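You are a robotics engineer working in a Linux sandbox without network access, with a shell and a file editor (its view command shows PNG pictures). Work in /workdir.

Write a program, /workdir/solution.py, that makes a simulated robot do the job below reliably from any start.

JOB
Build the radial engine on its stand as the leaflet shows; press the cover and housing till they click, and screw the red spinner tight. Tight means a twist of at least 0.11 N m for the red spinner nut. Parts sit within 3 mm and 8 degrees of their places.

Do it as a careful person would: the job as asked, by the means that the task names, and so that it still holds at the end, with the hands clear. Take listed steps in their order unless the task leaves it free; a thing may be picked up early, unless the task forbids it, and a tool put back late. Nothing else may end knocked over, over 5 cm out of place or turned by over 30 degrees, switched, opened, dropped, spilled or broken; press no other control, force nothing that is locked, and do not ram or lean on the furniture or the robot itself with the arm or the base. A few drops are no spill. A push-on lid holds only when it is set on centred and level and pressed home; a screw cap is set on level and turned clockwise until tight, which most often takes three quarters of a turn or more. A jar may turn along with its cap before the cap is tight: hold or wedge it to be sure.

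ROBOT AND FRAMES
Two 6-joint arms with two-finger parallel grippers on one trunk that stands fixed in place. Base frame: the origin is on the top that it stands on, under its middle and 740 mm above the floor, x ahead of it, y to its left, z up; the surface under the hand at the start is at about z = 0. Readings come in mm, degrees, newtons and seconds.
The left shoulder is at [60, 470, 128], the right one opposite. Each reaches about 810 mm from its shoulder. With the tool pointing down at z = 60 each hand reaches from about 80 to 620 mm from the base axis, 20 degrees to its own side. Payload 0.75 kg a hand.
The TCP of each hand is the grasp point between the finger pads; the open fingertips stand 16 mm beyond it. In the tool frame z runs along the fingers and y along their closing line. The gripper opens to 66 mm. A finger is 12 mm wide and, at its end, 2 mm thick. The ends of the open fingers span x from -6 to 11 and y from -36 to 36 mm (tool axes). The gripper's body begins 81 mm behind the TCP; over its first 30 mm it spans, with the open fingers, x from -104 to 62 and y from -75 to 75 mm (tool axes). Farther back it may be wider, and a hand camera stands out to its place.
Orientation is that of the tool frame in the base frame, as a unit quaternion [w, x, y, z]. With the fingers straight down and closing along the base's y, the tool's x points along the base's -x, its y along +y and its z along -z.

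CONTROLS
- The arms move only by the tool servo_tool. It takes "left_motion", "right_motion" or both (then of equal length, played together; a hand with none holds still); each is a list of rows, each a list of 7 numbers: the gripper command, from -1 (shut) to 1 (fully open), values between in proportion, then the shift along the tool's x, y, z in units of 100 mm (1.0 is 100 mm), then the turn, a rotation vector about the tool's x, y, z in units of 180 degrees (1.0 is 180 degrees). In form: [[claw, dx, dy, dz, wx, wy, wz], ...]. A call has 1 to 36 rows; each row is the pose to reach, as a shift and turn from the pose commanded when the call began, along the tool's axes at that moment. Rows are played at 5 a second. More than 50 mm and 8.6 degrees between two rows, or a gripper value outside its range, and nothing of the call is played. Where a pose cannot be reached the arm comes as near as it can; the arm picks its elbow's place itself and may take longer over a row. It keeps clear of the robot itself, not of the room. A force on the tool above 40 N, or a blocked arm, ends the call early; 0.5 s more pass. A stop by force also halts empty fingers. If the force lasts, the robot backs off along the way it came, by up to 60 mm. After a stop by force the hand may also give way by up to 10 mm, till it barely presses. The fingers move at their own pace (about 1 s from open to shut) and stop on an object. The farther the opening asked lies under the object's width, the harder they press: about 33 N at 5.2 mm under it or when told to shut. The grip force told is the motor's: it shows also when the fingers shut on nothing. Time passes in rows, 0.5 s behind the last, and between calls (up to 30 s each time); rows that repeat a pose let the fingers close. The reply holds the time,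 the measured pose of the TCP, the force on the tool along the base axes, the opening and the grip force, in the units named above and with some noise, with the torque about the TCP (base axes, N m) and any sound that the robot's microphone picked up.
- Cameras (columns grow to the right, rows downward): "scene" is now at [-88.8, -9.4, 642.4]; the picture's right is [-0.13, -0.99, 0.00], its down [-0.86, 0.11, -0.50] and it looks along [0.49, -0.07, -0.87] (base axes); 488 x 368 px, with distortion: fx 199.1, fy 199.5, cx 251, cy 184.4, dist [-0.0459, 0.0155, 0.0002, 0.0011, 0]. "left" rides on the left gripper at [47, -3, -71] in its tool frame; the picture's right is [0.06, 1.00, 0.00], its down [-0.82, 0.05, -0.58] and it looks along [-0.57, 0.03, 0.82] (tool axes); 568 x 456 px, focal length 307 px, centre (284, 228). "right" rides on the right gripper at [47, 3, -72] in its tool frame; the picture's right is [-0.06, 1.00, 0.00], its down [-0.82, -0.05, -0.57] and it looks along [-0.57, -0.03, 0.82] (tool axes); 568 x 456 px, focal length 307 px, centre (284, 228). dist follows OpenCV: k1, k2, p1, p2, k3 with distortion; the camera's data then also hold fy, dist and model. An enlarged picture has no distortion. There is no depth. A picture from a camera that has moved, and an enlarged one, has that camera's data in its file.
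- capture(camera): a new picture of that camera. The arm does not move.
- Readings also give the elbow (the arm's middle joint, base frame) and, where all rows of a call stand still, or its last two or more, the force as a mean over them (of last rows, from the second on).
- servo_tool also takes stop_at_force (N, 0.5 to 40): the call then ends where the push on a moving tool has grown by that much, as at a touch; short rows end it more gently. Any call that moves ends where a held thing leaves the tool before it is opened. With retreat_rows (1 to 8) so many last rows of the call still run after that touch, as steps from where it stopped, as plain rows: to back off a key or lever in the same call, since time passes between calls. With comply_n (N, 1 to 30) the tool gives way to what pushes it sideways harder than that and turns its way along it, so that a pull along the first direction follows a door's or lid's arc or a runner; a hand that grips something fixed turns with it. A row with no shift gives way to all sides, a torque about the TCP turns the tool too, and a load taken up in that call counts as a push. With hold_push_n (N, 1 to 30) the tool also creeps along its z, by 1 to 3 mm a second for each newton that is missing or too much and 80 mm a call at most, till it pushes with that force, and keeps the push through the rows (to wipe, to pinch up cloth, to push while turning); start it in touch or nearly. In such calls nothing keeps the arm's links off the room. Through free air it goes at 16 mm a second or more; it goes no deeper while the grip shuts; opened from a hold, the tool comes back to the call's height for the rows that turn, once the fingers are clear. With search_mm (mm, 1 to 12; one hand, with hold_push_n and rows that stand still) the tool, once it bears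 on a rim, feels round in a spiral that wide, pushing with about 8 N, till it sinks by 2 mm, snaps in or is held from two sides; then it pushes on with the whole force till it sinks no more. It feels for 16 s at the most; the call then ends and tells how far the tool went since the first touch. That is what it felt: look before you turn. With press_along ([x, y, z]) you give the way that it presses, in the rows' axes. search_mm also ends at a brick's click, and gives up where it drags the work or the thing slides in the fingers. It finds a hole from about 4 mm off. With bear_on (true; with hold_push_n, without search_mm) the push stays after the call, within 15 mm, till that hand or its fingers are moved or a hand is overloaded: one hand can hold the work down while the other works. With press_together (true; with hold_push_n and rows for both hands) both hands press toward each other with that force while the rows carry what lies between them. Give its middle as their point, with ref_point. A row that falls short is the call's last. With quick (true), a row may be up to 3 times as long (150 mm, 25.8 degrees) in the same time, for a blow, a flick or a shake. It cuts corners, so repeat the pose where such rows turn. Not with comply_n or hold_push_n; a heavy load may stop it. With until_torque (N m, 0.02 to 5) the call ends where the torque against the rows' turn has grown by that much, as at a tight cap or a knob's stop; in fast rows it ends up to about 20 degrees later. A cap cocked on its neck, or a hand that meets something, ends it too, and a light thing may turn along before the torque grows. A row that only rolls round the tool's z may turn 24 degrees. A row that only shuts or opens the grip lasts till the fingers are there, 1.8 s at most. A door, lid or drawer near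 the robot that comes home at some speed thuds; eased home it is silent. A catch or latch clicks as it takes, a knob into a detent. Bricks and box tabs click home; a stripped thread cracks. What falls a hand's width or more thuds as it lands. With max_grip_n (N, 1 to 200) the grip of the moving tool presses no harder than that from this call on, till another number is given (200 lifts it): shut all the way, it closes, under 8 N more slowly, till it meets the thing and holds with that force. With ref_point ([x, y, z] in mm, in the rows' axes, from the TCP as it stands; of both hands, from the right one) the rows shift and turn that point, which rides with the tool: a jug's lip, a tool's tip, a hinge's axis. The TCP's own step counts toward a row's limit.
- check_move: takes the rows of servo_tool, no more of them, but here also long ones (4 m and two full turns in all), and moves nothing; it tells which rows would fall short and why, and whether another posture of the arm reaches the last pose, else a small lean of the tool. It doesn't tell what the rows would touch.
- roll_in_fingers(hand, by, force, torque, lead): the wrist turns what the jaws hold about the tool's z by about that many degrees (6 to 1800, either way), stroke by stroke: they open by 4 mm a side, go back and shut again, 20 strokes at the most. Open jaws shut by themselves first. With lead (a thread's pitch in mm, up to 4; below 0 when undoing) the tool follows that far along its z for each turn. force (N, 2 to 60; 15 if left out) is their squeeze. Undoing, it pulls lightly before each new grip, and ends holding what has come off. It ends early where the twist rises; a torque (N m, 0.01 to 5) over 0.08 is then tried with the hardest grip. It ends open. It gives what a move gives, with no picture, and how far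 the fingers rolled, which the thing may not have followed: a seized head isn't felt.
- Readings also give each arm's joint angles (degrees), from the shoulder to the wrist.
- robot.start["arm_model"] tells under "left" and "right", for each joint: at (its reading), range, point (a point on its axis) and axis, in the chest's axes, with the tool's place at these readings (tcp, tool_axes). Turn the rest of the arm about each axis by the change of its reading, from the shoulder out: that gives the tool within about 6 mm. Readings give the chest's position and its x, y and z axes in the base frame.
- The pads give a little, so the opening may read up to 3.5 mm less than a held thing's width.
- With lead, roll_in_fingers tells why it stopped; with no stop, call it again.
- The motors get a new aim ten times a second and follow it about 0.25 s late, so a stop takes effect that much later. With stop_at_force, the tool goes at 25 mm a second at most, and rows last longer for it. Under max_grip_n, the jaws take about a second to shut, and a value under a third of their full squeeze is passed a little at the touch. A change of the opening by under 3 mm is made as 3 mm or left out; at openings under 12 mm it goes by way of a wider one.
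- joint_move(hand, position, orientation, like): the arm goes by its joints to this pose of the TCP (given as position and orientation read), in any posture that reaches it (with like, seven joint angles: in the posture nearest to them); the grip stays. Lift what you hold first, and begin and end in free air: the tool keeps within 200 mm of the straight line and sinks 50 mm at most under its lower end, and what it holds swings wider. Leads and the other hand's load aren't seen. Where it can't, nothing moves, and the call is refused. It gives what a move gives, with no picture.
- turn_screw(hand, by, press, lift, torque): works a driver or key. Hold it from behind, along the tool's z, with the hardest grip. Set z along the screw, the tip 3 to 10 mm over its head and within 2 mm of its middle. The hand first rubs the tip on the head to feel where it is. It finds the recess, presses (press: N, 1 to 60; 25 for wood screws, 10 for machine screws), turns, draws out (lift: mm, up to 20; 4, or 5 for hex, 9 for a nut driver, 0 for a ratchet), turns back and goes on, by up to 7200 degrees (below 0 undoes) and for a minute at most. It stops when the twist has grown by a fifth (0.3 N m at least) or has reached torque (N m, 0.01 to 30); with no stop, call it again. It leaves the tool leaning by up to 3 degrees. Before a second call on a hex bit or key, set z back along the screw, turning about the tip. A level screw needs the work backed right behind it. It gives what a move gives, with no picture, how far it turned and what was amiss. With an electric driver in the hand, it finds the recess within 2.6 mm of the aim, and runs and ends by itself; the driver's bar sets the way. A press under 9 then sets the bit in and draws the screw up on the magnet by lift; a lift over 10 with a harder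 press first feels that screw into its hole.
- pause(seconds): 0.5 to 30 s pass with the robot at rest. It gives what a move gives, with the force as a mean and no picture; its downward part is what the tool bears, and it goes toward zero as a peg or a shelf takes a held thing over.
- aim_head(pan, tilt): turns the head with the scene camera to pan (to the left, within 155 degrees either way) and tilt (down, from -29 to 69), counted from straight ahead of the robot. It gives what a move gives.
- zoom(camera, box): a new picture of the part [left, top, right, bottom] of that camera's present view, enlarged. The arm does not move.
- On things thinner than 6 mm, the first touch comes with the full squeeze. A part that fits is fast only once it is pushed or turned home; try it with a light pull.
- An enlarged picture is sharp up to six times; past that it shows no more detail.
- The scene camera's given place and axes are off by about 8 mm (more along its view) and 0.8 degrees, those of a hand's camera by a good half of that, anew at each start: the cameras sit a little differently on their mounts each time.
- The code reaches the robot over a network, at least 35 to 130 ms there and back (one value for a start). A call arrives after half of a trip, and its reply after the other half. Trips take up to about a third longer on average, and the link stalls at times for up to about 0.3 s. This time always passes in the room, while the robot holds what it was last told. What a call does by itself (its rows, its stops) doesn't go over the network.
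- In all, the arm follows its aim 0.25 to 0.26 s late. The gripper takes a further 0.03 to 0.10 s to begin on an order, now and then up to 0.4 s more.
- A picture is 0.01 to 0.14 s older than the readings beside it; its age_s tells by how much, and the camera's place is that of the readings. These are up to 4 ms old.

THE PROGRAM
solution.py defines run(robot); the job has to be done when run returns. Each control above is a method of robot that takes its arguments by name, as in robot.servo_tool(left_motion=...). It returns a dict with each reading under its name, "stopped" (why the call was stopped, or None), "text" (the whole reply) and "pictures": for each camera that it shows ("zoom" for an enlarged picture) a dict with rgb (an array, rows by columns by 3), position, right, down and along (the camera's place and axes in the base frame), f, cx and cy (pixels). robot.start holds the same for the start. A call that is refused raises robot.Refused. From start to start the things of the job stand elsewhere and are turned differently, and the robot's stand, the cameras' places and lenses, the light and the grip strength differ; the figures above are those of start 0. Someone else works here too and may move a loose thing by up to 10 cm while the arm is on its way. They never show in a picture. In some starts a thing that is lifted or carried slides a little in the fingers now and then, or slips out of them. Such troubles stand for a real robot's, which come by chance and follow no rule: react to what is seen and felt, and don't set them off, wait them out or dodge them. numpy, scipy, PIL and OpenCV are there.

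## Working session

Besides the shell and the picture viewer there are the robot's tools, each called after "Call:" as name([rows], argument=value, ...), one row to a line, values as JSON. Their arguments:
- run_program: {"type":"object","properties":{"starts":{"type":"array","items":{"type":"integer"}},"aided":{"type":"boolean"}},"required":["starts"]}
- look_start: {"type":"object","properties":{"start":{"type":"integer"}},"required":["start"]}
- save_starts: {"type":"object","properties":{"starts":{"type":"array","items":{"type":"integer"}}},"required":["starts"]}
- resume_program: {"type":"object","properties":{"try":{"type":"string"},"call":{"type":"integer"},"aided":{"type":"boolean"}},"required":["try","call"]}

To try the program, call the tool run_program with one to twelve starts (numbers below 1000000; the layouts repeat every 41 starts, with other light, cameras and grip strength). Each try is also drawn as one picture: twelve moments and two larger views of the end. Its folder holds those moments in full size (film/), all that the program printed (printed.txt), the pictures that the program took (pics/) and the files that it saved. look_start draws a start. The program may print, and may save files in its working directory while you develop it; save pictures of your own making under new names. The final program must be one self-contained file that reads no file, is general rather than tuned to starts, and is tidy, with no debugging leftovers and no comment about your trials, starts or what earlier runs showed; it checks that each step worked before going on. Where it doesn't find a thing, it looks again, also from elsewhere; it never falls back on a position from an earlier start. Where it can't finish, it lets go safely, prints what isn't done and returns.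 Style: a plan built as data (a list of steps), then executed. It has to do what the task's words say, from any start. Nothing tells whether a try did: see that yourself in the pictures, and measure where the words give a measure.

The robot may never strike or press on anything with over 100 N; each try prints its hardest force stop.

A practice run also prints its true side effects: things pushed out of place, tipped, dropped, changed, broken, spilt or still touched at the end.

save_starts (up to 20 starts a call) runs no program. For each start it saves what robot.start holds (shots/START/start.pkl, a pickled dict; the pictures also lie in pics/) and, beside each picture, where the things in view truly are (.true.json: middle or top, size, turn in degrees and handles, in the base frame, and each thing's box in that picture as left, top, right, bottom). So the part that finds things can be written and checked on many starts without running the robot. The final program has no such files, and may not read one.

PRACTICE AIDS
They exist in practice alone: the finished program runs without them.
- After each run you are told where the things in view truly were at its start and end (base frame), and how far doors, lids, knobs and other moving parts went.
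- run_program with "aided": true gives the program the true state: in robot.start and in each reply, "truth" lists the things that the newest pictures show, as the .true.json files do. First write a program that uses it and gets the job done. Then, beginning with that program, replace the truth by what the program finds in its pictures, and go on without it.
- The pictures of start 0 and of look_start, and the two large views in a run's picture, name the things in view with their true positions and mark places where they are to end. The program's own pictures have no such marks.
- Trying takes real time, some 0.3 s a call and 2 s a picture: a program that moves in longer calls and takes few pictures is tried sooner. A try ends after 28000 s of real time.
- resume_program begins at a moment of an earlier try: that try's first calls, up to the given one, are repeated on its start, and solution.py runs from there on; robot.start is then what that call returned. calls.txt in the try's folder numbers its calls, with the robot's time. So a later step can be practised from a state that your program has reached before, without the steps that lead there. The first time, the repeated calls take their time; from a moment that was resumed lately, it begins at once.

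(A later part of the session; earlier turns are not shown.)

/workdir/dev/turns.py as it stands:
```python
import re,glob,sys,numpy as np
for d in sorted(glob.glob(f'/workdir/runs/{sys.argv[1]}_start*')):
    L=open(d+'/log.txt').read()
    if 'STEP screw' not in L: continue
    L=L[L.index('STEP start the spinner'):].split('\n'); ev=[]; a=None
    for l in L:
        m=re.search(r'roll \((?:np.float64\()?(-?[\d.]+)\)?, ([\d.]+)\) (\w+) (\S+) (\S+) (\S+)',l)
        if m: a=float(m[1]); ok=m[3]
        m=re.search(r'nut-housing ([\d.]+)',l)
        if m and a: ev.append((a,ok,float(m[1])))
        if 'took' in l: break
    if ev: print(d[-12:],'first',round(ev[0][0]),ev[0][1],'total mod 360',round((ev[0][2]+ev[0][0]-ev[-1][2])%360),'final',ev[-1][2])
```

```bash
cd /workdir && cat src/[a-y]_*.py > solution.py; cp -r src src_052; grep -c pop runs/052_*/log.txt; OMP_NUM_THREADS=1 python3 dev/turns.py 052; grep -B12 -A6 "stopped on its way" runs/052_start72/log.txt | cut -c1-330
```

```text
runs/052_start102/log.txt:1
runs/052_start20/log.txt:0
runs/052_start61/log.txt:2
runs/052_start62/log.txt:0
runs/052_start63/log.txt:0
runs/052_start64/log.txt:0
runs/052_start65/log.txt:0
runs/052_start66/log.txt:0
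runs/052_start67/log.txt:0
runs/052_start69/log.txt:0
runs/052_start70/log.txt:0
runs/052_start72/log.txt:0
052_start102 first 20 True total mod 360 74 final 142.0
/052_start20 first 20 True total mod 360 77 final 88.0
/052_start61 first 20 True total mod 360 75 final 128.0
/052_start62 first 20 True total mod 360 73 final 70.0
/052_start63 first 20 True total mod 360 72 final 63.0
/052_start64 first 20 True total mod 360 72 final 46.0
/052_start65 first 20 True total mod 360 72 final 73.0
/052_start66 first 20 True total mod 360 73 final 138.0
/052_start67 first 20 True total mod 360 71 final 121.0
/052_start69 first 20 True total mod 360 72 final 285.0
/052_start70 first 20 True total mod 360 72 final 63.0
/052_start72 first 20 True total mod 360 71 final 260.0
[342]    servo_tool SAYS ['heard: snap']
[342]    push (27,) [369.29  14.28  79.44] [-2.5 -2.4 30.5]
[344]    grip (44.6,) 44.7
[346] STEP fit gear 1 t 341.7 real 406
[346]   CHOOSE gear [ 349.06 -405.44    5.      0.      0.      0.05] seat -90 right grasp 60 -10
[349]       locate gear 0.79
[349]   CHOOSE gear [ 353.14 -405.36    7.06    0.32   -0.15   -4.61] seat -90 right grasp 60 -10
[353]    home_in [ 0.02 -0.11  0.41  0.12 -0.08 -0.01] [0.5 1.2 2.5]
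[355]    grip (0,) 17.2
[359]       see_load gear 0.76
[359]    held [-0.35 -0.57  4.55  5.48 -9.06 63.2 ] 17.2
[360]    servo_tool SAYS ['heard: thud', 'stopped in row 5 (right hand): the held thing left the tool; the commanded pose is now the measured one']
[360] Trouble: the right arm stopped on its way.
[360] failed: fit gear 1
[360] STEP unload t 368.4 real 447
[360] STEP open_hands t 368.4 real 447
[362]    grip (10.0,) 9.9
[364] STEP find the stand and the parts t 372.2 real 450
[376]    found all stand [365.78  12.17   0.     0.     0.    -0.61]
```

```bash
cd /workdir && for s in 102; do awk '/STEP start the spinner/{p=1} p' runs/052_start$s/log.txt | grep -v -E "see_load|see_engine|see_both|true |see_seat" | cut -c1-200 | head -170; done
```

```text
[598] STEP start the spinner on its thread t 776.2 real 1605
[598]   CHOOSE spinner [302.   278.83   5.     0.     0.     0.03] seat 0 left grasp 0 0
[603]       locate spinner 0.87
[603]   CHOOSE spinner [306.66 280.54   7.26   0.24  -0.56  -1.68] seat 0 left grasp 0 0
[607]    home_in [ 0.54 -0.25 -0.01 -0.11 -0.14 -0.12] [ 0.7 -2.1  3.5]
[609]    home_in [ 0.08  0.18 -0.04  0.26 -0.14 -0.09] [ 0.7 -1.8  2.1]
[610]    grip (0,) 26.7
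[614]    held [ 4.35  0.23  3.19  0.53 -0.21  3.94] 26.7
[618]    home_in [0.72 0.12 3.37 1.4  2.4  0.27] [ 0.1 -0.8  3.9]
[622]    home_in [-0.16  0.1   0.58  0.78  0.92 -0.18] [-4.6  5.1 -1.7]
[624]    held [ 4.35  0.21  3.2   0.44 -0.13  4.  ] 26.7
[624]    both: stand [367.62  28.15   0.47   0.13  -0.05   0.7 ] rel [-2.97  2.91 16.11  1.32 -0.08 89.89]
[626]    lined up [-0.29  0.14  8.84  0.43 -0.75 -0.04]
[627]    sink [12.8] [-9.2 11.5  1.4] load z 141.2
[629]    held [4.34 0.22 2.97 0.32 0.18 4.24] 26.7
[629]    both: stand [370.14  25.86   0.     0.04  -0.2    0.42] rel [ 1.44 -2.91  6.75 -0.08 -0.11 90.01]
[633]    home_in [ 0.68 -0.48 -1.89  1.67  2.89 -0.22] [ 0.7 -1.3  2.9]
[639]    home_in [-0.54  0.07  1.32  0.59  0.91 -0.13] [-7.7  9.3 -2.7]
[641]    held [4.36 0.19 3.   0.26 0.25 4.19] 26.7
[641]    both: stand [367.82  27.    -0.9   -0.09  -0.09   0.73] rel [-1.98  1.   16.47  1.28  0.01 89.85]
[645]    lined up [ 0.09 -0.22  7.25  0.31 -0.52  0.04]
[646]    sink [11.3] [-7.6 11.1  3.3] load z 141.2
[648]    held [3.83 0.12 3.38 0.1  0.14 3.35] 26.3
[648]    both: stand [368.82  27.62  -0.18   0.29  -0.15   0.72] rel [-0.05 -0.28  6.3   0.17 -0.2  90.83]
[649]    roll (20, 2) True 132.2 0.07 144.2
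[650]       YAWS {'propeller': (90.0, 127.0), 'cover': (-90.0, 80.0), 'housing': (-50.0, 110.0), 'nut': (146.0, 156.0)} nut-housing 196.0
[652]    grip (36.3,) 36.3
[656]    seat [ 0.16  0.07  0.21 -0.11  0.2   0.21]
[656] STEP screw the spinner tight t 842.9 real 1694
[660]    home_in [-0.5   0.2   0.7  -0.03  0.31  0.05] [-4.4  5.3 -1.1]
[663]    seat [-0.17  0.05  2.56 -0.1  -0.11  0.35]
[664]    grip (48,) 48.4
[665]    roll (np.float64(-4.242892792811479), 22) True 151.6 -0.1 127.6
[666]    roll (np.float64(-4.2077794814661615), 22) True 155.5 -0.07 136.6
[667]    roll (np.float64(-4.483726236584317), 22) True 160.1 -0.05 131.6
[669]    home_in [ 0.34  0.08  0.94  0.17  0.02 -0.28] [-7.5 10.3 -2.1]
[670]    grip (0,) 26.1
[671]    roll (np.float64(320.2322876026457), 12) True -159.5 0.13 140.7
[672]       YAWS {'propeller': (90.0, 127.0), 'cover': (-90.0, 80.0), 'housing': (-50.0, 110.0), 'nut': (-176.0, 155.0)} nut-housing 234.0
[674]    grip (48,) 48.0
[676]    seat [-0.04 -0.17 -0.22  0.12  0.02  3.73]
[677]    grip (48,) 48.0
[678]    roll (np.float64(-106.61465884261092), 22) True -53.9 -0.09 133.2
[679]    roll (np.float64(-106.92932478024977), 22) True 53.4 -0.08 135.0
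[680]    roll (np.float64(-106.55930883710766), 22) True 159.6 -0.04 131.2
[682]    home_in [ 0.09 -0.06 -1.31  0.14  0.12  0.22] [-4.4  5.1 -1. ]
[683]    grip (0,) 26.7
[684]    roll (np.float64(319.3821255122798), 12) True -159.4 0.11 139.7
[685]       YAWS {'propeller': (115.0, 127.0), 'cover': (-90.0, 80.0), 'housing': (-50.0, 110.0), 'nut': (-140.0, 154.0)} nut-housing 270.0
[687]    grip (48,) 47.8
[689]    seat [ 0.01 -0.15  0.05  0.11  0.01  1.51]
[690]    grip (48,) 47.8
[691]    roll (np.float64(-106.5326664058922), 22) True -53.4 -0.06 134.5
[692]    roll (np.float64(-106.67512276691662), 22) True 52.9 -0.08 135.3
[693]    roll (np.float64(-107.1332129094614), 22) True 160.1 -0.11 134.4
[695]    home_in [ 0.69  0.33 -0.1   0.04  0.18 -0.11] [ 0.1 -1.5  1.7]
[696]    grip (0,) 25.4
[697]    servo_tool SAYS ['heard: pop']
[697]    roll (np.float64(320.19036103735164), 12) True -159.5 0.11 134.7
[698]       YAWS {'propeller': (107.0, 128.0), 'cover': (-90.0, 81.0), 'housing': (-51.0, 111.0), 'nut': (-97.0, 154.0)} nut-housing 314.0
[700]    grip (48,) 48.4
[702]    seat [ 0.36  0.21  1.09 -0.17  0.42  3.39]
[703]    grip (48,) 48.4
[704]    roll (np.float64(-106.61631833829784), 22) True -53.8 -0.08 127.5
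[705]    roll (np.float64(-106.88554502642604), 22) True 53.2 -0.11 128.7
[706]    roll (np.float64(-106.77007368956598), 22) True 159.7 -0.07 125.5
[710]    home_in [0.39 0.88 0.41 0.06 0.16 0.24] [ 0.  -1.7  3.6]
[711]    grip (0,) 26.9
[712]    roll (np.float64(319.9066345900957), 12) True -159.4 0.11 139.2
[713]       YAWS {'propeller': (54.0, 128.0), 'cover': (-92.0, 81.0), 'housing': (-52.0, 111.0), 'nut': (-57.0, 153.0)} nut-housing 355.0
[715]    grip (48,) 47.8
[717]    seat [-0.07 -0.3  -0.16  0.38 -0.33 -0.47]
[718]    grip (48,) 47.8
[719]    roll (np.float64(-106.48117058265403), 22) True -53.8 -0.06 134.2
[720]    roll (np.float64(-106.90121383443646), 22) True 53.1 -0.09 133.9
[721]    roll (np.float64(-106.93616958093126), 22) True 160.0 -0.04 134.7
[723]    home_in [-0.43 -0.36  1.1  -0.07  0.18  0.  ] [ 0.4 -1.9  1.7]
[724]    grip (0,) 26.3
[725]    roll (np.float64(320.02423430248325), 12) True -159.5 0.12 132.4
[726]       YAWS {'propeller': (-11.0, 128.0), 'cover': (-90.0, 80.0), 'housing': (-51.0, 111.0), 'nut': (-12.0, 152.0)} nut-housing 39.0
[728]    grip (48,) 47.5
[730]    seat [ 0.25 -0.19  0.04  0.09  0.17  0.15]
[731]    grip (48,) 47.5
[732]    roll (np.float64(-106.54992240006015), 22) True -53.5 -0.1 128.8
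[733]    roll (np.float64(-106.72664804674065), 22) True 53.0 -0.05 128.3
[734]    roll (np.float64(-106.98130608894706), 22) True 160.0 -0.07 126.6
[736]    home_in [ 0.55  0.75 -0.47  0.24  0.06 -0.06] [ 0.9 -1.6  3.3]
[737]    grip (0,) 26.1
[738]    servo_tool SAYS ['stopped in row 24 (left hand): the torque grew by the amount asked; the commanded pose is now the measured one']
[738]    roll (np.float64(320.1617024298792), 12) False -113.4 -0.21 134.1
[739]       YAWS {'propeller': (146.0, 128.0), 'cover': (-89.0, 81.0), 'housing': (-53.0, 111.0), 'nut': (89.0, 151.0)} nut-housing 142.0
[741]    grip (48,) 48.0
[743]    seat [ 0.03  0.16  0.27 -0.08  0.1  -1.17]
[744]    grip (48,) 48.0
[745]    roll (np.float64(-91.13432005678759), 22) True -23.1 -0.12 131.2
[746]    roll (np.float64(-91.5497764879717), 22) True 68.4 -0.07 127.7
[747]    roll (np.float64(-91.60074210593022), 22) True 159.9 -0.08 129.0
[755]    home_in [ 0.39 -0.41 -0.9  -0.06  0.51 -0.09] [ 0.7 -3.8  3.8]
[756]    grip (0,) 26.8
[757]    servo_tool SAYS ['stopped in row 3 (left hand): the torque grew by the amount asked; the commanded pose is now the measured one']
[757]    roll (np.float64(298.1009596566133), 12) False 147.9 -0.17 137.5
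[758]       YAWS {'propeller': (48.0, 128.0), 'cover': (-88.0, 81.0), 'housing': (-53.0, 111.0), 'nut': (91.0, 151.0)} nut-housing 144.0
[760]    grip (48,) 47.8
[762]    seat [ 0.49 -0.15  0.51  0.13  0.62  0.76]
[763]    grip (48,) 47.8
[764]    roll (np.float64(-3.986566944571043), 22) True 151.0 -0.09 135.5
[765]    roll (np.float64(-4.52084337506291), 22) True 155.9 -0.14 135.2
[766]    roll (np.float64(-4.115623979821521), 22) True 159.7 -0.09 135.4
[770]    home_in [ 0.5   0.16 -1.23  0.1   0.48 -0.29] [ 0.4 -0.6  2.8]
[771]    grip (0,) 26.7
[772]    servo_tool SAYS ['stopped in row 3 (left hand): the torque grew by the amount asked; the commanded pose is now the measured one']
[772]    roll (np.float64(148.5945916242028), 12) False 138.6 -0.18 135.6
[773]       YAWS {'propeller': (45.0, 128.0), 'cover': (-89.0, 81.0), 'housing': (-57.0, 111.0), 'nut': (85.0, 151.0)} nut-housing 142.0
[775]    grip (48,) 47.8
[777]    seat [-0.04 -0.34  0.75  0.14 -0.1  -3.79]
[778]    grip (48,) 47.8
[779]    roll (np.float64(-7.089155568138229), 22) True 144.9 -0.1 133.2
[780]    roll (np.float64(-7.56506757804658), 22) True 152.6 -0.08 129.4
[781]    roll (np.float64(-7.447119171686239), 22) True 160.1 -0.08 130.5
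[783]    home_in [-0.15  0.96  0.81 -0.19 -0.29  0.05] [-2.3  2.8  1.4]
[784]    grip (0,) 25.6
[785]    servo_tool SAYS ['stopped in row 3 (left hand): the torque grew by the amount asked; the commanded pose is now the measured one']
[785]    roll (np.float64(216.3974544421285), 12) False 148.6 -0.12 133.5
[786]       YAWS {'propeller': (39.0, 128.0), 'cover': (-93.0, 81.0), 'housing': (-62.0, 111.0), 'nut': (80.0, 151.0)} nut-housing 142.0
[788]    grip (48,) 48.2
[790]    seat [ 0.23 -0.13  1.19  0.21  0.3   3.09]
[791]    grip (48,) 48.2
[792]    roll (np.float64(-3.838864956028923), 22) True 151.7 -0.12 131.0
[793]    roll (np.float64(-4.125393118733996), 22) True 155.7 -0.11 130.7
[794]    roll (np.float64(-4.349577949262567), 22) True 160.2 -0.14 131.7
[796]    home_in [-0.43 -0.01 -0.73  0.37  0.46  0.02] [ 1.5 -1.5  2.4]
[797]    grip (0,) 26.7
[798]    push (9,) [371.16  28.04 135.95] [ 4.1 -8.  14.7]
[799]    roll (25, 3.2) True 135.4 0.23 135.1
[800]       YAWS {'propeller': (32.0, 128.0), 'cover': (-97.0, 81.0), 'housing': (-81.0, 111.0), 'nut': (61.0, 151.0)} nut-housing 142.0
[801]    roll (25, 3.2) True 110.5 0.23 132.3
[802]       YAWS {'propeller': (25.0, 128.0), 'cover': (-97.0, 81.0), 'housing': (-87.0, 111.0), 'nut': (55.0, 151.0)} nut-housing 142.0
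[804]    grip (48,) 47.8
[805]    roll (np.float64(-16.557273642613936), 22) True 126.6 -0.11 128.3
[806]    roll (np.float64(-16.71161426292589), 22) True 143.0 -0.1 128.1
[807]    roll (np.float64(-16.976662139370916), 22) True 159.9 -0.08 128.2
[809]    home_in [ 0.4  -0.17 -0.26 -0.15 -0.01  0.  ] [ 0.9 -1.5  2.4]
[810]    grip (0,) 26.8
[811]    push (9,) [371.4   27.9  133.73] [ 5.5 -8.7 14.6]
[812]    roll (25, 3.2) True 135.5 0.19 132.3
[813]       YAWS {'propeller': (32.0, 128.0), 'cover': (-97.0, 81.0), 'housing': (-98.0, 111.0), 'nut': (44.0, 151.0)} nut-housing 142.0
[814]    roll (25, 3.2) True 110.9 0.24 131.2
[815]       YAWS {'propeller': (13.0, 128.0), 'cover': (-97.0, 81.0), 'housing': (-117.0, 111.0), 'nut': (25.0, 151.0)} nut-housing 142.0
[817]    grip (36.3,) 36.3
[819] Trouble: a catch has come open.
[819] failed: screw the spinner tight
[819] STEP unload t 1073.8 real 2261
[819] STEP open_hands t 1073.8 real 2261
[821]    grip (46.3,) 46.3
[823] STEP find the stand and the parts t 1077.9 real 2263
[835]    found all stand [370.45  28.78   0.     0.     0.    -5.19]
[835] STEP review t 1084.4 real 2271
[835] STEP look for hidden parts t 1084.4 real 2271
[835] STEP screw the spinner tight t 1084.4 real 2271
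[837]       see_propeller propeller 0.84
[837]    propeller -72.34476791031503
[838]       YAWS {'propeller': (12.0, 128.0), 'cover': (-97.0, 81.0), 'housing': (-117.0, 111.0), 'nut': (25.0, 151.0)} nut-housing 142.0
[842]    home_in [-0.9  -0.1  -0.31  0.22 -0.16 -0.34] [ 0.4 -1.5  2.7]
[844]    push (10,) [372.    29.36 110.4 ] [ 1.1 -7.5 12.6]
[845]    push (16,) [372.11  29.43 110.4 ] [-0.1 -6.5 18.8]
[846]    servo_tool SAYS ['heard: snap']
[846]    push (22,) [372.08  28.84 109.65] [-2.1 -4.7 24.9]
[848]    grip (48.4,) 48.5
[858]    home_in [-0.72  0.79  0.39 -0.32 -0.32  0.07] [-6.   9.4 -2.5]
[861]    seat [-0.08  0.28 -3.56  0.03 -0.39 -3.21]
```

```bash
cd /workdir && cat src/[a-y]_*.py > solution.py && python3 dev/unused.py solution.py; awk 'length>120' solution.py; wc -l solution.py; diff final_050.py solution.py; md5sum solution.py
```

```text
unused: ['run']
attrs never read: set()
1566 solution.py
541c541
<             for _ in range(2):
---
>             for share in (.99, 0, 0):    # joints that press on their limits are held, the worst one first
543c543,544
<                 J = J * ~((q <= low) & (step < 0) | (q >= high) & (step > 0))[..., None]
---
>                 outward = np.maximum((q >= high) * step - (q <= low) * step, 0)
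>                 J = J * (outward <= share * outward.max(-1, keepdims=True))[..., None]
249c0f1abf149c27de30ec2be1d6a861  solution.py
```

Call:
run_program(starts=[5063,77017,424242,32,33,34,35,36,37,38,39,40], aided=false)

```text
start 5063: the program ran to its end; ended at 1168 s after 950 calls; force stops 0; side effects: none; picture: runs/053_start5063/film.png
truly, at the start (base frame, mm): finned cylinder middle [465.0, 457.0, 16.0], turned 156.0 degrees; finned cylinder middle [420.0, 302.0, 18.0], turned 86.0 degrees; finned cylinder middle [481.0, 193.0, 18.0], turned -68.0 degrees; finned cylinder middle [425.0, 373.0, 18.0], turned 65.0 degrees; finned cylinder middle [308.0, 452.0, 16.0], turned -24.0 degrees; finned cylinder middle [398.0, 208.0, 18.0], turned 20.0 degrees; finned cylinder middle [216.0, 254.0, 18.0], turned -137.0 degrees; planet gear middle [494.0, -41.0, 12.0], turned -101.0 degrees; planet gear middle [328.0, -385.0, 12.0], turned 141.0 degrees; planet gear middle [365.0, -298.0, 12.0], turned 103.0 degrees; wooden propeller middle [104.0, -193.0, 7.0], turned -80.0 degrees; crankcase cover middle [435.0, -194.0, 18.0], turned -157.0 degrees; blue gear housing middle [445.0, -320.0, 37.0], turned -90.0 degrees; red spinner nut middle [304.0, 270.0, 21.0], turned -118.0 degrees; engine stand middle [372.0, 15.0, 40.0], turned -90.0 degrees; cream work board middle [355.0, 15.0, 3.0], turned -90.0 degrees
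truly, at the end (base frame, mm): finned cylinder middle [358.0, -43.0, 58.0], turned -105.0 degrees; finned cylinder middle [411.0, -33.0, 58.0], turned -53.0 degrees; finned cylinder middle [436.0, 15.0, 58.0], turned -2.0 degrees; finned cylinder middle [414.0, 64.0, 58.0], turned 49.0 degrees; finned cylinder middle [317.0, -9.0, 58.0], turned -156.0 degrees; finned cylinder middle [362.0, 77.0, 58.0], turned 101.0 degrees; finned cylinder middle [319.0, 45.0, 58.0], turned 153.0 degrees; wooden propeller middle [373.0, 17.0, 127.0], turned -90.0 degrees; crankcase cover middle [374.0, 16.0, 80.0], turned -94.0 degrees; blue gear housing middle [374.0, 17.0, 110.0], turned -63.0 degrees; red spinner nut middle [374.0, 17.0, 150.0], turned 65.0 degrees; putty pack middle [309.0, -655.0, 14.0], turned -90.0 degrees; grass pack middle [241.0, -655.0, 12.0], turned -91.0 degrees; red tray middle [300.0, 665.0, 14.0], turned -90.0 degrees; pigment set middle [171.0, -668.0, 17.0], turned -92.0 degrees; address label middle [330.0, -810.0, 75.0], turned -90.0 degrees
The spinner took 0.30 N m.
The engine is built.

start 77017: the program ran to its end; ended at 1117 s after 825 calls; force stops 0; side effects: none; picture: runs/053_start77017/film.png
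truly, at the start (base frame, mm): finned cylinder middle [423.0, 458.0, 16.0], turned -99.0 degrees; finned cylinder middle [499.0, 358.0, 18.0], turned 139.0 degrees; finned cylinder middle [454.0, 157.0, 18.0], turned 91.0 degrees; finned cylinder middle [535.0, 436.0, 16.0], turned -178.0 degrees; finned cylinder middle [317.0, 308.0, 18.0], turned -22.0 degrees; finned cylinder middle [343.0, 221.0, 18.0], turned 158.0 degrees; finned cylinder middle [263.0, 420.0, 18.0], turned 162.0 degrees; planet gear middle [495.0, 87.0, 12.0], turned 95.0 degrees; planet gear middle [531.0, -300.0, 7.0], turned 139.0 degrees; planet gear middle [472.0, -295.0, 12.0], turned -159.0 degrees; planet gear middle [370.0, -376.0, 12.0], turned 8.0 degrees; wooden propeller middle [181.0, -253.0, 11.0], turned 1.0 degrees; crankcase cover middle [445.0, -190.0, 18.0], turned -90.0 degrees; red spinner nut middle [299.0, -110.0, 21.0], turned -148.0 degrees; engine stand middle [372.0, 15.0, 40.0], turned -90.0 degrees; cream work board middle [355.0, 15.0, 3.0], turned -90.0 degrees
truly, at the end (base frame, mm): finned cylinder middle [410.0, -33.0, 58.0], turned -51.0 degrees; finned cylinder middle [316.0, -12.0, 58.0], turned -155.0 degrees; finned cylinder middle [316.0, 42.0, 58.0], turned 154.0 degrees; finned cylinder middle [358.0, -45.0, 58.0], turned -103.0 degrees; finned cylinder middle [358.0, 76.0, 58.0], turned 103.0 degrees; finned cylinder middle [410.0, 64.0, 58.0], turned 51.0 degrees; finned cylinder middle [434.0, 15.0, 58.0], turned 0.0 degrees; wooden propeller middle [371.0, 16.0, 127.0], turned -88.0 degrees; crankcase cover middle [371.0, 15.0, 80.0], turned -2.0 degrees; blue gear housing middle [371.0, 15.0, 110.0], turned 70.0 degrees; red spinner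 nut middle [371.0, 15.0, 150.0], turned -32.0 degrees; grass pack middle [241.0, -655.0, 12.0], turned -91.0 degrees; putty pack middle [309.0, -655.0, 14.0], turned -90.0 degrees; pigment set middle [171.0, -668.0, 17.0], turned -92.0 degrees; red tray middle [300.0, 665.0, 14.0], turned -90.0 degrees; address label middle [330.0, -810.0, 75.0], turned -90.0 degrees
Trouble: the gear is not in the fingers.
The spinner took 0.16 N m.
The engine is built.

start 424242: the program ran to its end; ended at 1046 s after 807 calls; force stops 0; side effects: none; picture: runs/053_start424242/film.png
truly, at the start (base frame, mm): finned cylinder middle [380.0, 371.0, 18.0], turned 45.0 degrees; finned cylinder middle [331.0, 308.0, 18.0], turned -5.0 degrees; finned cylinder middle [484.0, 198.0, 18.0], turned 175.0 degrees; finned cylinder middle [513.0, 385.0, 17.0], turned 167.0 degrees; finned cylinder middle [330.0, 253.0, 18.0], turned 92.0 degrees; finned cylinder middle [349.0, 169.0, 18.0], turned 92.0 degrees; finned cylinder middle [210.0, 98.0, 18.0], turned 107.0 degrees; planet gear middle [334.0, -99.0, 12.0], turned 119.0 degrees; planet gear middle [349.0, -284.0, 12.0], turned -126.0 degrees; planet gear middle [403.0, -320.0, 12.0], turned 159.0 degrees; planet gear middle [447.0, -400.0, 12.0], turned -23.0 degrees; wooden propeller middle [193.0, -260.0, 12.0], turned -20.0 degrees; crankcase cover middle [435.0, -170.0, 18.0], turned 119.0 degrees; blue gear housing middle [336.0, -425.0, 36.0], turned -81.0 degrees; red spinner nut middle [157.0, 95.0, 16.0], turned -105.0 degrees; engine stand middle [372.0, 15.0, 40.0], turned -90.0 degrees
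truly, at the end (base frame, mm): finned cylinder middle [316.0, 43.0, 58.0], turned 154.0 degrees; finned cylinder middle [316.0, -11.0, 58.0], turned -155.0 degrees; finned cylinder middle [410.0, 64.0, 58.0], turned 51.0 degrees; finned cylinder middle [358.0, 76.0, 58.0], turned 102.0 degrees; finned cylinder middle [410.0, -33.0, 58.0], turned -52.0 degrees; finned cylinder middle [433.0, 15.0, 58.0], turned 0.0 degrees; finned cylinder middle [357.0, -45.0, 58.0], turned -103.0 degrees; wooden propeller middle [371.0, 15.0, 127.0], turned -93.0 degrees; crankcase cover middle [371.0, 15.0, 80.0], turned 88.0 degrees; blue gear housing middle [371.0, 15.0, 110.0], turned -46.0 degrees; red spinner nut middle [371.0, 15.0, 150.0], turned 65.0 degrees; grass pack middle [241.0, -655.0, 12.0], turned -91.0 degrees; red tray middle [300.0, 665.0, 14.0], turned -90.0 degrees; putty pack middle [309.0, -655.0, 14.0], turned -90.0 degrees; pigment set middle [171.0, -668.0, 17.0], turned -92.0 degrees; address label middle [330.0, -810.0, 75.0], turned -90.0 degrees
Trouble: the cover is not where it was.
The spinner took 0.12 N m.
The engine is built.

start 32: the program ran to its end; ended at 1024 s after 794 calls; force stops 0; side effects: none; picture: runs/053_start32/film.png
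truly, at the start (base frame, mm): finned cylinder middle [377.0, 396.0, 18.0], turned -174.0 degrees; finned cylinder middle [389.0, 460.0, 16.0], turned -136.0 degrees; finned cylinder middle [492.0, 198.0, 18.0], turned 110.0 degrees; finned cylinder middle [506.0, 421.0, 18.0], turned 75.0 degrees; finned cylinder middle [347.0, 305.0, 18.0], turned -70.0 degrees; finned cylinder middle [391.0, 136.0, 18.0], turned -174.0 degrees; finned cylinder middle [264.0, 280.0, 18.0], turned 15.0 degrees; planet gear middle [377.0, -137.0, 12.0], turned 175.0 degrees; planet gear middle [430.0, -293.0, 12.0], turned 85.0 degrees; planet gear middle [348.0, -382.0, 12.0], turned -55.0 degrees; planet gear middle [474.0, -260.0, 12.0], turned -141.0 degrees; wooden propeller middle [176.0, -143.0, 7.0], turned -86.0 degrees; crankcase cover middle [457.0, -164.0, 18.0], turned 1.0 degrees; blue gear housing middle [520.0, -386.0, 35.0], turned -144.0 degrees; red spinner nut middle [277.0, 398.0, 21.0], turned 157.0 degrees; engine stand middle [372.0, 15.0, 40.0], turned -90.0 degrees
truly, at the end (base frame, mm): finned cylinder middle [316.0, -11.0, 58.0], turned -154.0 degrees; finned cylinder middle [410.0, -33.0, 58.0], turned -52.0 degrees; finned cylinder middle [410.0, 65.0, 58.0], turned 51.0 degrees; finned cylinder middle [433.0, 16.0, 58.0], turned 0.0 degrees; finned cylinder middle [357.0, 76.0, 58.0], turned 104.0 degrees; finned cylinder middle [357.0, -44.0, 58.0], turned -103.0 degrees; finned cylinder middle [316.0, 43.0, 58.0], turned 154.0 degrees; wooden propeller middle [371.0, 16.0, 127.0], turned -86.0 degrees; crankcase cover middle [371.0, 16.0, 80.0], turned 88.0 degrees; blue gear housing middle [371.0, 16.0, 110.0], turned 176.0 degrees; red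 spinner nut middle [371.0, 16.0, 150.0], turned -84.0 degrees; putty pack middle [309.0, -655.0, 14.0], turned -90.0 degrees; grass pack middle [241.0, -655.0, 12.0], turned -91.0 degrees; red tray middle [300.0, 665.0, 14.0], turned -90.0 degrees; pigment set middle [171.0, -668.0, 17.0], turned -92.0 degrees; address label middle [330.0, -810.0, 75.0], turned -90.0 degrees
The spinner took 0.13 N m.
The engine is built.

start 33: the program ran to its end; ended at 1218 s after 915 calls; force stops 0; side effects: none; picture: runs/053_start33/film.png
truly, at the start (base frame, mm): finned cylinder middle [431.0, 323.0, 18.0], turned -129.0 degrees; finned cylinder middle [315.0, 227.0, 18.0], turned 104.0 degrees; finned cylinder middle [480.0, 161.0, 18.0], turned 65.0 degrees; finned cylinder middle [372.0, 405.0, 18.0], turned -123.0 degrees; finned cylinder middle [513.0, 414.0, 17.0], turned 144.0 degrees; finned cylinder middle [338.0, -113.0, 18.0], turned -157.0 degrees; finned cylinder middle [207.0, 285.0, 18.0], turned -147.0 degrees; planet gear middle [480.0, 100.0, 12.0], turned -93.0 degrees; planet gear middle [516.0, -281.0, 12.0], turned 49.0 degrees; planet gear middle [406.0, -389.0, 12.0], turned -64.0 degrees; planet gear middle [326.0, -272.0, 12.0], turned -27.0 degrees; wooden propeller middle [243.0, -32.0, 12.0], turned -94.0 degrees; crankcase cover middle [450.0, -162.0, 18.0], turned 82.0 degrees; blue gear housing middle [526.0, -377.0, 36.0], turned -45.0 degrees; red spinner nut middle [235.0, 146.0, 21.0], turned 175.0 degrees; engine stand middle [372.0, 15.0, 40.0], turned -90.0 degrees
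truly, at the end (base frame, mm): finned cylinder middle [411.0, -33.0, 58.0], turned -52.0 degrees; finned cylinder middle [317.0, 43.0, 58.0], turned 153.0 degrees; finned cylinder middle [360.0, 76.0, 58.0], turned 101.0 degrees; finned cylinder middle [317.0, -11.0, 58.0], turned -154.0 degrees; finned cylinder middle [435.0, 15.0, 58.0], turned -1.0 degrees; finned cylinder middle [359.0, -45.0, 58.0], turned -103.0 degrees; finned cylinder middle [412.0, 63.0, 58.0], turned 51.0 degrees; wooden propeller middle [372.0, 16.0, 127.0], turned -87.0 degrees; crankcase cover middle [373.0, 16.0, 80.0], turned 177.0 degrees; blue gear housing middle [373.0, 16.0, 110.0], turned -152.0 degrees; red spinner nut middle [373.0, 16.0, 150.0], turned -104.0 degrees; putty pack middle [309.0, -655.0, 14.0], turned -90.0 degrees; grass pack middle [241.0, -655.0, 12.0], turned -91.0 degrees; red tray middle [300.0, 665.0, 14.0], turned -90.0 degrees; pigment set middle [171.0, -668.0, 17.0], turned -92.0 degrees; address label middle [330.0, -810.0, 75.0], turned -90.0 degrees
Trouble: the stand cannot be made out.
Trouble: the stand cannot be made out.
Trouble: the stand cannot be made out.
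Trouble: the stand cannot be made out.
The spinner took 0.15 N m.
The engine is built.

start 34: the program ran to its end; ended at 1023 s after 782 calls; force stops 0; side effects: none; picture: runs/053_start34/film.png
truly, at the start (base frame, mm): finned cylinder middle [349.0, 269.0, 18.0], turned 127.0 degrees; finned cylinder middle [401.0, 403.0, 18.0], turned 87.0 degrees; finned cylinder middle [487.0, 222.0, 18.0], turned 118.0 degrees; finned cylinder middle [330.0, 462.0, 16.0], turned -128.0 degrees; finned cylinder middle [504.0, 376.0, 17.0], turned -177.0 degrees; finned cylinder middle [344.0, 157.0, 18.0], turned -47.0 degrees; finned cylinder middle [268.0, 358.0, 18.0], turned -36.0 degrees; planet gear middle [411.0, -102.0, 12.0], turned -105.0 degrees; planet gear middle [333.0, -354.0, 12.0], turned -5.0 degrees; planet gear middle [327.0, -424.0, 9.0], turned -124.0 degrees; planet gear middle [518.0, -285.0, 12.0], turned -77.0 degrees; wooden propeller middle [266.0, -201.0, 12.0], turned 110.0 degrees; crankcase cover middle [445.0, -190.0, 18.0], turned -90.0 degrees; blue gear housing middle [470.0, -381.0, 37.0], turned -148.0 degrees; red spinner nut middle [199.0, 14.0, 21.0], turned -169.0 degrees; engine stand middle [372.0, 15.0, 40.0], turned -90.0 degrees
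truly, at the end (base frame, mm): finned cylinder middle [359.0, 75.0, 58.0], turned 102.0 degrees; finned cylinder middle [316.0, -12.0, 58.0], turned -155.0 degrees; finned cylinder middle [411.0, 63.0, 58.0], turned 51.0 degrees; finned cylinder middle [410.0, -34.0, 58.0], turned -52.0 degrees; finned cylinder middle [357.0, -45.0, 58.0], turned -103.0 degrees; finned cylinder middle [434.0, 15.0, 58.0], turned -1.0 degrees; finned cylinder middle [316.0, 42.0, 58.0], turned 154.0 degrees; wooden propeller middle [371.0, 14.0, 127.0], turned -94.0 degrees; crankcase cover middle [372.0, 15.0, 80.0], turned -3.0 degrees; blue gear housing middle [372.0, 15.0, 110.0], turned 139.0 degrees; red spinner nut middle [372.0, 15.0, 150.0], turned -23.0 degrees; grass pack middle [241.0, -655.0, 12.0], turned -91.0 degrees; putty pack middle [309.0, -655.0, 14.0], turned -90.0 degrees; red tray middle [300.0, 665.0, 14.0], turned -90.0 degrees; pigment set middle [171.0, -668.0, 17.0], turned -92.0 degrees; address label middle [330.0, -810.0, 75.0], turned -90.0 degrees
The spinner took 0.14 N m.
The engine is built.

start 35: the program ran to its end; ended at 953 s after 773 calls; force stops 0; side effects: none; picture: runs/053_start35/film.png
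truly, at the start (base frame, mm): finned cylinder middle [500.0, 346.0, 18.0], turned 176.0 degrees; finned cylinder middle [386.0, 445.0, 18.0], turned -161.0 degrees; finned cylinder middle [476.0, 208.0, 18.0], turned 41.0 degrees; finned cylinder middle [384.0, 291.0, 18.0], turned -115.0 degrees; finned cylinder middle [506.0, 451.0, 17.0], turned -116.0 degrees; finned cylinder middle [362.0, 155.0, 18.0], turned 99.0 degrees; finned cylinder middle [274.0, 295.0, 18.0], turned 10.0 degrees; planet gear middle [351.0, -204.0, 12.0], turned 55.0 degrees; planet gear middle [452.0, -395.0, 12.0], turned -42.0 degrees; planet gear middle [348.0, -381.0, 12.0], turned 116.0 degrees; planet gear middle [343.0, -292.0, 12.0], turned 87.0 degrees; wooden propeller middle [176.0, -128.0, 7.0], turned -83.0 degrees; crankcase cover middle [440.0, -166.0, 18.0], turned -160.0 degrees; blue gear housing middle [499.0, -289.0, 37.0], turned -82.0 degrees; red spinner nut middle [219.0, 456.0, 18.0], turned -91.0 degrees; engine stand middle [372.0, 15.0, 40.0], turned -90.0 degrees
truly, at the end (base frame, mm): finned cylinder middle [318.0, -8.0, 58.0], turned -154.0 degrees; finned cylinder middle [318.0, 46.0, 58.0], turned 154.0 degrees; finned cylinder middle [413.0, -30.0, 58.0], turned -52.0 degrees; finned cylinder middle [436.0, 19.0, 58.0], turned 0.0 degrees; finned cylinder middle [360.0, -42.0, 58.0], turned -103.0 degrees; finned cylinder middle [412.0, 68.0, 58.0], turned 52.0 degrees; finned cylinder middle [360.0, 79.0, 58.0], turned 103.0 degrees; wooden propeller middle [374.0, 19.0, 127.0], turned 90.0 degrees; crankcase cover middle [374.0, 19.0, 80.0], turned -88.0 degrees; blue gear housing middle [374.0, 19.0, 110.0], turned 17.0 degrees; red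 spinner nut middle [219.0, 456.0, 18.0], turned -91.0 degrees; grass pack middle [241.0, -655.0, 12.0], turned -91.0 degrees; putty pack middle [309.0, -655.0, 14.0], turned -90.0 degrees; red tray middle [300.0, 665.0, 14.0], turned -90.0 degrees; pigment set middle [171.0, -668.0, 17.0], turned -92.0 degrees; address label middle [330.0, -810.0, 75.0], turned -90.0 degrees
Trouble: it found no way there; nothing moved.
Trouble: it found no way there; nothing moved.
Trouble: it found no way there; nothing moved.
Trouble: it found no way there; nothing moved.
Trouble: it found no way there; nothing moved.
Trouble: it found no way there; nothing moved.
Not done: start the spinner on its thread; screw the spinner tight; set the propeller straight; take the hands away

start 36: the program ran to its end; ended at 1072 s after 804 calls; force stops 0; side effects: none; picture: runs/053_start36/film.png
truly, at the start (base frame, mm): finned cylinder middle [337.0, 365.0, 18.0], turned 122.0 degrees; finned cylinder middle [510.0, 378.0, 17.0], turned 11.0 degrees; finned cylinder middle [464.0, 235.0, 18.0], turned 173.0 degrees; finned cylinder middle [522.0, 460.0, 13.0], turned -43.0 degrees; finned cylinder middle [322.0, 249.0, 18.0], turned -116.0 degrees; finned cylinder middle [322.0, 177.0, 18.0], turned 11.0 degrees; finned cylinder middle [174.0, 115.0, 15.0], turned 63.0 degrees; planet gear middle [494.0, -65.0, 12.0], turned -107.0 degrees; planet gear middle [489.0, -217.0, 12.0], turned 10.0 degrees; planet gear middle [525.0, -340.0, 10.0], turned -94.0 degrees; planet gear middle [362.0, -398.0, 12.0], turned -124.0 degrees; wooden propeller middle [230.0, -235.0, 12.0], turned 123.0 degrees; crankcase cover middle [418.0, -199.0, 18.0], turned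 -90.0 degrees; blue gear housing middle [470.0, -421.0, 36.0], turned 14.0 degrees; red spinner nut middle [246.0, -40.0, 21.0], turned -172.0 degrees; engine stand middle [372.0, 15.0, 40.0], turned -90.0 degrees
truly, at the end (base frame, mm): finned cylinder middle [434.0, 14.0, 58.0], turned -1.0 degrees; finned cylinder middle [359.0, 75.0, 58.0], turned 103.0 degrees; finned cylinder middle [317.0, 42.0, 58.0], turned 154.0 degrees; finned cylinder middle [410.0, -34.0, 58.0], turned -52.0 degrees; finned cylinder middle [411.0, 63.0, 58.0], turned 51.0 degrees; finned cylinder middle [316.0, -12.0, 58.0], turned -155.0 degrees; finned cylinder middle [358.0, -46.0, 58.0], turned -102.0 degrees; wooden propeller middle [371.0, 14.0, 127.0], turned -92.0 degrees; crankcase cover middle [372.0, 15.0, 80.0], turned -3.0 degrees; blue gear housing middle [372.0, 15.0, 110.0], turned -33.0 degrees; red spinner nut middle [372.0, 15.0, 150.0], turned -32.0 degrees; putty pack middle [309.0, -655.0, 14.0], turned -90.0 degrees; grass pack middle [241.0, -655.0, 12.0], turned -91.0 degrees; red tray middle [300.0, 665.0, 14.0], turned -90.0 degrees; pigment set middle [171.0, -668.0, 17.0], turned -92.0 degrees; address label middle [330.0, -810.0, 75.0], turned -90.0 degrees
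Trouble: the gear is not in the fingers.
The spinner took 0.18 N m.
The engine is built.

start 37: the program ran to its end; ended at 1066 s after 810 calls; force stops 0; side effects: none; picture: runs/053_start37/film.png
truly, at the start (base frame, mm): finned cylinder middle [495.0, 366.0, 18.0], turned -154.0 degrees; finned cylinder middle [374.0, 284.0, 18.0], turned -170.0 degrees; finned cylinder middle [315.0, 229.0, 18.0], turned 44.0 degrees; finned cylinder middle [446.0, 455.0, 15.0], turned 169.0 degrees; finned cylinder middle [377.0, 423.0, 18.0], turned -64.0 degrees; finned cylinder middle [395.0, 209.0, 18.0], turned -22.0 degrees; finned cylinder middle [237.0, 306.0, 18.0], turned -11.0 degrees; planet gear middle [373.0, -185.0, 12.0], turned 85.0 degrees; planet gear middle [334.0, -291.0, 12.0], turned -99.0 degrees; planet gear middle [483.0, -392.0, 12.0], turned -32.0 degrees; planet gear middle [344.0, -388.0, 12.0], turned -60.0 degrees; wooden propeller middle [272.0, -360.0, 12.0], turned -96.0 degrees; crankcase cover middle [445.0, -190.0, 18.0], turned -90.0 degrees; blue gear housing middle [477.0, -303.0, 37.0], turned 32.0 degrees; red spinner nut middle [231.0, -110.0, 21.0], turned 88.0 degrees; engine stand middle [372.0, 15.0, 40.0], turned -90.0 degrees
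truly, at the end (base frame, mm): finned cylinder middle [316.0, -11.0, 58.0], turned -155.0 degrees; finned cylinder middle [410.0, -33.0, 58.0], turned -52.0 degrees; finned cylinder middle [411.0, 63.0, 58.0], turned 51.0 degrees; finned cylinder middle [358.0, -45.0, 58.0], turned -103.0 degrees; finned cylinder middle [358.0, 76.0, 58.0], turned 102.0 degrees; finned cylinder middle [434.0, 15.0, 58.0], turned -1.0 degrees; finned cylinder middle [316.0, 43.0, 58.0], turned 154.0 degrees; wooden propeller middle [371.0, 15.0, 127.0], turned -92.0 degrees; crankcase cover middle [372.0, 15.0, 80.0], turned 87.0 degrees; blue gear housing middle [372.0, 15.0, 110.0], turned 57.0 degrees; red spinner nut middle [372.0, 15.0, 150.0], turned 0.0 degrees; putty pack middle [309.0, -655.0, 14.0], turned -90.0 degrees; grass pack middle [241.0, -655.0, 12.0], turned -91.0 degrees; red tray middle [300.0, 665.0, 14.0], turned -90.0 degrees; pigment set middle [171.0, -668.0, 17.0], turned -92.0 degrees; address label middle [330.0, -810.0, 75.0], turned -90.0 degrees
Trouble: the right arm stopped on its way.
The spinner took 0.14 N m.
The engine is built.

start 38: the program ran to its end; ended at 1045 s after 753 calls; force stops 0; side effects: none; picture: runs/053_start38/film.png
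truly, at the start (base frame, mm): finned cylinder middle [496.0, 440.0, 17.0], turned 77.0 degrees; finned cylinder middle [399.0, 320.0, 18.0], turned 139.0 degrees; finned cylinder middle [394.0, 131.0, 18.0], turned -179.0 degrees; finned cylinder middle [313.0, 364.0, 18.0], turned 77.0 degrees; finned cylinder middle [492.0, 321.0, 18.0], turned 90.0 degrees; finned cylinder middle [352.0, 233.0, 18.0], turned 31.0 degrees; finned cylinder middle [230.0, 320.0, 18.0], turned -53.0 degrees; planet gear middle [505.0, -24.0, 12.0], turned -76.0 degrees; planet gear middle [514.0, -323.0, 12.0], turned -112.0 degrees; planet gear middle [520.0, -283.0, 12.0], turned 27.0 degrees; planet gear middle [326.0, -265.0, 12.0], turned 5.0 degrees; wooden propeller middle [272.0, -393.0, 12.0], turned -148.0 degrees; crankcase cover middle [442.0, -162.0, 18.0], turned 133.0 degrees; blue gear housing middle [495.0, -400.0, 36.0], turned -97.0 degrees; red spinner nut middle [200.0, 81.0, 21.0], turned -21.0 degrees; engine stand middle [372.0, 15.0, 40.0], turned -90.0 degrees
truly, at the end (base frame, mm): finned cylinder middle [358.0, -45.0, 58.0], turned -103.0 degrees; finned cylinder middle [316.0, -11.0, 58.0], turned -155.0 degrees; finned cylinder middle [359.0, 76.0, 58.0], turned 103.0 degrees; finned cylinder middle [434.0, 15.0, 58.0], turned -1.0 degrees; finned cylinder middle [411.0, -33.0, 58.0], turned -52.0 degrees; finned cylinder middle [317.0, 43.0, 58.0], turned 154.0 degrees; finned cylinder middle [411.0, 64.0, 58.0], turned 51.0 degrees; wooden propeller middle [372.0, 15.0, 127.0], turned -93.0 degrees; crankcase cover middle [372.0, 16.0, 80.0], turned -92.0 degrees; blue gear housing middle [372.0, 16.0, 110.0], turned -96.0 degrees; red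 spinner nut middle [372.0, 16.0, 150.0], turned 119.0 degrees; putty pack middle [309.0, -655.0, 14.0], turned -90.0 degrees; grass pack middle [241.0, -655.0, 12.0], turned -91.0 degrees; red tray middle [300.0, 665.0, 14.0], turned -90.0 degrees; pigment set middle [171.0, -668.0, 17.0], turned -92.0 degrees; address label middle [330.0, -810.0, 75.0], turned -90.0 degrees
The spinner took 0.14 N m.
The engine is built.

start 39: the program ran to its end; ended at 1050 s after 778 calls; force stops 0; side effects: none; picture: runs/053_start39/film.png
truly, at the start (base frame, mm): finned cylinder middle [411.0, 457.0, 16.0], turned -135.0 degrees; finned cylinder middle [467.0, 354.0, 18.0], turned 132.0 degrees; finned cylinder middle [345.0, 218.0, 18.0], turned 143.0 degrees; finned cylinder middle [500.0, 460.0, 16.0], turned -71.0 degrees; finned cylinder middle [489.0, 258.0, 18.0], turned -177.0 degrees; finned cylinder middle [505.0, 55.0, 18.0], turned -84.0 degrees; finned cylinder middle [136.0, 96.0, 13.0], turned 107.0 degrees; planet gear middle [362.0, -138.0, 12.0], turned 96.0 degrees; planet gear middle [482.0, -402.0, 12.0], turned 0.0 degrees; planet gear middle [340.0, -241.0, 12.0], turned -115.0 degrees; planet gear middle [430.0, -405.0, 12.0], turned 124.0 degrees; wooden propeller middle [206.0, -210.0, 12.0], turned -102.0 degrees; crankcase cover middle [445.0, -190.0, 18.0], turned -90.0 degrees; blue gear housing middle [445.0, -320.0, 37.0], turned -90.0 degrees; red spinner nut middle [278.0, 322.0, 21.0], turned 140.0 degrees; engine stand middle [372.0, 15.0, 40.0], turned -90.0 degrees
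truly, at the end (base frame, mm): finned cylinder middle [316.0, -12.0, 58.0], turned -155.0 degrees; finned cylinder middle [359.0, 75.0, 58.0], turned 102.0 degrees; finned cylinder middle [434.0, 15.0, 58.0], turned 0.0 degrees; finned cylinder middle [411.0, 63.0, 58.0], turned 51.0 degrees; finned cylinder middle [317.0, 42.0, 58.0], turned 154.0 degrees; finned cylinder middle [410.0, -34.0, 58.0], turned -52.0 degrees; finned cylinder middle [358.0, -46.0, 58.0], turned -103.0 degrees; wooden propeller middle [371.0, 14.0, 127.0], turned -93.0 degrees; crankcase cover middle [372.0, 15.0, 80.0], turned -3.0 degrees; blue gear housing middle [372.0, 15.0, 110.0], turned -118.0 degrees; red spinner nut middle [372.0, 15.0, 150.0], turned -66.0 degrees; grass pack middle [241.0, -655.0, 12.0], turned -91.0 degrees; putty pack middle [309.0, -655.0, 14.0], turned -90.0 degrees; red tray middle [300.0, 665.0, 14.0], turned -90.0 degrees; pigment set middle [171.0, -668.0, 17.0], turned -92.0 degrees; address label middle [330.0, -810.0, 75.0], turned -90.0 degrees
The spinner took 0.17 N m.
The engine is built.

start 40: the program ran to its end; ended at 1067 s after 805 calls; force stops 0; side effects: none; picture: runs/053_start40/film.png
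truly, at the start (base frame, mm): finned cylinder middle [399.0, 458.0, 15.0], turned 5.0 degrees; finned cylinder middle [530.0, 305.0, 16.0], turned 50.0 degrees; finned cylinder middle [506.0, -66.0, 18.0], turned -89.0 degrees; finned cylinder middle [335.0, 403.0, 18.0], turned -89.0 degrees; finned cylinder middle [391.0, 320.0, 18.0], turned 47.0 degrees; finned cylinder middle [358.0, 224.0, 18.0], turned 132.0 degrees; finned cylinder middle [216.0, 377.0, 18.0], turned -39.0 degrees; planet gear middle [361.0, -119.0, 12.0], turned -171.0 degrees; planet gear middle [425.0, -373.0, 12.0], turned -16.0 degrees; planet gear middle [378.0, -298.0, 12.0], turned -153.0 degrees; planet gear middle [388.0, -411.0, 12.0], turned 9.0 degrees; wooden propeller middle [211.0, -291.0, 12.0], turned 44.0 degrees; crankcase cover middle [445.0, -190.0, 18.0], turned -90.0 degrees; blue gear housing middle [511.0, -388.0, 36.0], turned -25.0 degrees; red spinner nut middle [283.0, 306.0, 21.0], turned -50.0 degrees; putty pack middle [309.0, -655.0, 14.0], turned -90.0 degrees
truly, at the end (base frame, mm): finned cylinder middle [358.0, 75.0, 58.0], turned 103.0 degrees; finned cylinder middle [434.0, 15.0, 58.0], turned -1.0 degrees; finned cylinder middle [410.0, -34.0, 58.0], turned -51.0 degrees; finned cylinder middle [410.0, 63.0, 58.0], turned 51.0 degrees; finned cylinder middle [316.0, 42.0, 58.0], turned 154.0 degrees; finned cylinder middle [358.0, -45.0, 58.0], turned -103.0 degrees; finned cylinder middle [316.0, -12.0, 58.0], turned -155.0 degrees; wooden propeller middle [371.0, 15.0, 127.0], turned -92.0 degrees; crankcase cover middle [372.0, 15.0, 80.0], turned -2.0 degrees; blue gear housing middle [372.0, 15.0, 110.0], turned -70.0 degrees; red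 spinner nut middle [372.0, 15.0, 150.0], turned 120.0 degrees; grass pack middle [241.0, -655.0, 12.0], turned -91.0 degrees; putty pack middle [309.0, -655.0, 14.0], turned -90.0 degrees; pigment set middle [171.0, -668.0, 17.0], turned -92.0 degrees; red tray middle [300.0, 665.0, 14.0], turned -90.0 degrees; address label middle [330.0, -810.0, 75.0], turned -90.0 degrees
Trouble: the gear is not in the fingers.
The spinner took 0.30 N m.
The engine is built.
```

```bash
cd /workdir; cp solution.py final_053.py; md5sum solution.py; grep -n -i -E "aim_head|refus" runs/053_start35/calls.txt | head -30; sed -n '600,650p' runs/053_start35/calls.txt | tr '\n' ';'; echo; grep -n aim_head runs/053_start33/calls.txt
```

```text
249c0f1abf149c27de30ec2be1d6a861  solution.py
5:5 10.8 s aim_head
639:639 821.4 s aim_head
662:662 845.7 s aim_head
687:687 871.7 s aim_head
712:712 898.5 s aim_head
735:735 924.4 s aim_head
758:758 951.5 s aim_head
600 777.0 s joint_move;601 777.9 s joint_move;602 778.0 s capture;603 778.1 s zoom;604 779.7 s joint_move;605 780.6 s joint_move;606 781.5 s joint_move;607 782.4 s joint_move;608 783.2 s joint_move;609 784.1 s joint_move;610 785.0 s joint_move;611 785.1 s capture;612 785.2 s zoom;613 786.8 s joint_move;614 787.0 s capture;615 787.1 s zoom;616 788.6 s joint_move;617 790.1 s servo_tool;618 791.0 s joint_move;619 791.8 s joint_move;620 792.0 s capture;621 792.1 s zoom;622 793.7 s joint_move;623 798.6 s servo_tool;624 804.4 s servo_tool;625 804.5 s capture;626 804.7 s zoom;627 807.0 s servo_tool;628 807.1 s capture;629 807.3 s zoom;630 808.5 s joint_move;631 809.4 s joint_move;632 810.2 s joint_move;633 811.2 s joint_move;634 812.6 s servo_tool;635 813.6 s joint_move;636 814.6 s joint_move;637 815.4 s joint_move;638 820.3 s servo_tool;639 821.4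 s aim_head;640 821.5 s capture;641 821.7 s zoom;642 821.8 s zoom;643 822.0 s zoom;644 822.1 s zoom;645 822.2 s zoom;646 822.4 s zoom;647 822.5 s zoom;648 822.6 s zoom;649 830.1 s servo_tool;650 830.2 s capture;
5:5 10.1 s aim_head
751:751 985.5 s aim_head
774:774 1014.6 s aim_head
797:797 1043.7 s aim_head
820:820 1072.5 s aim_head
```

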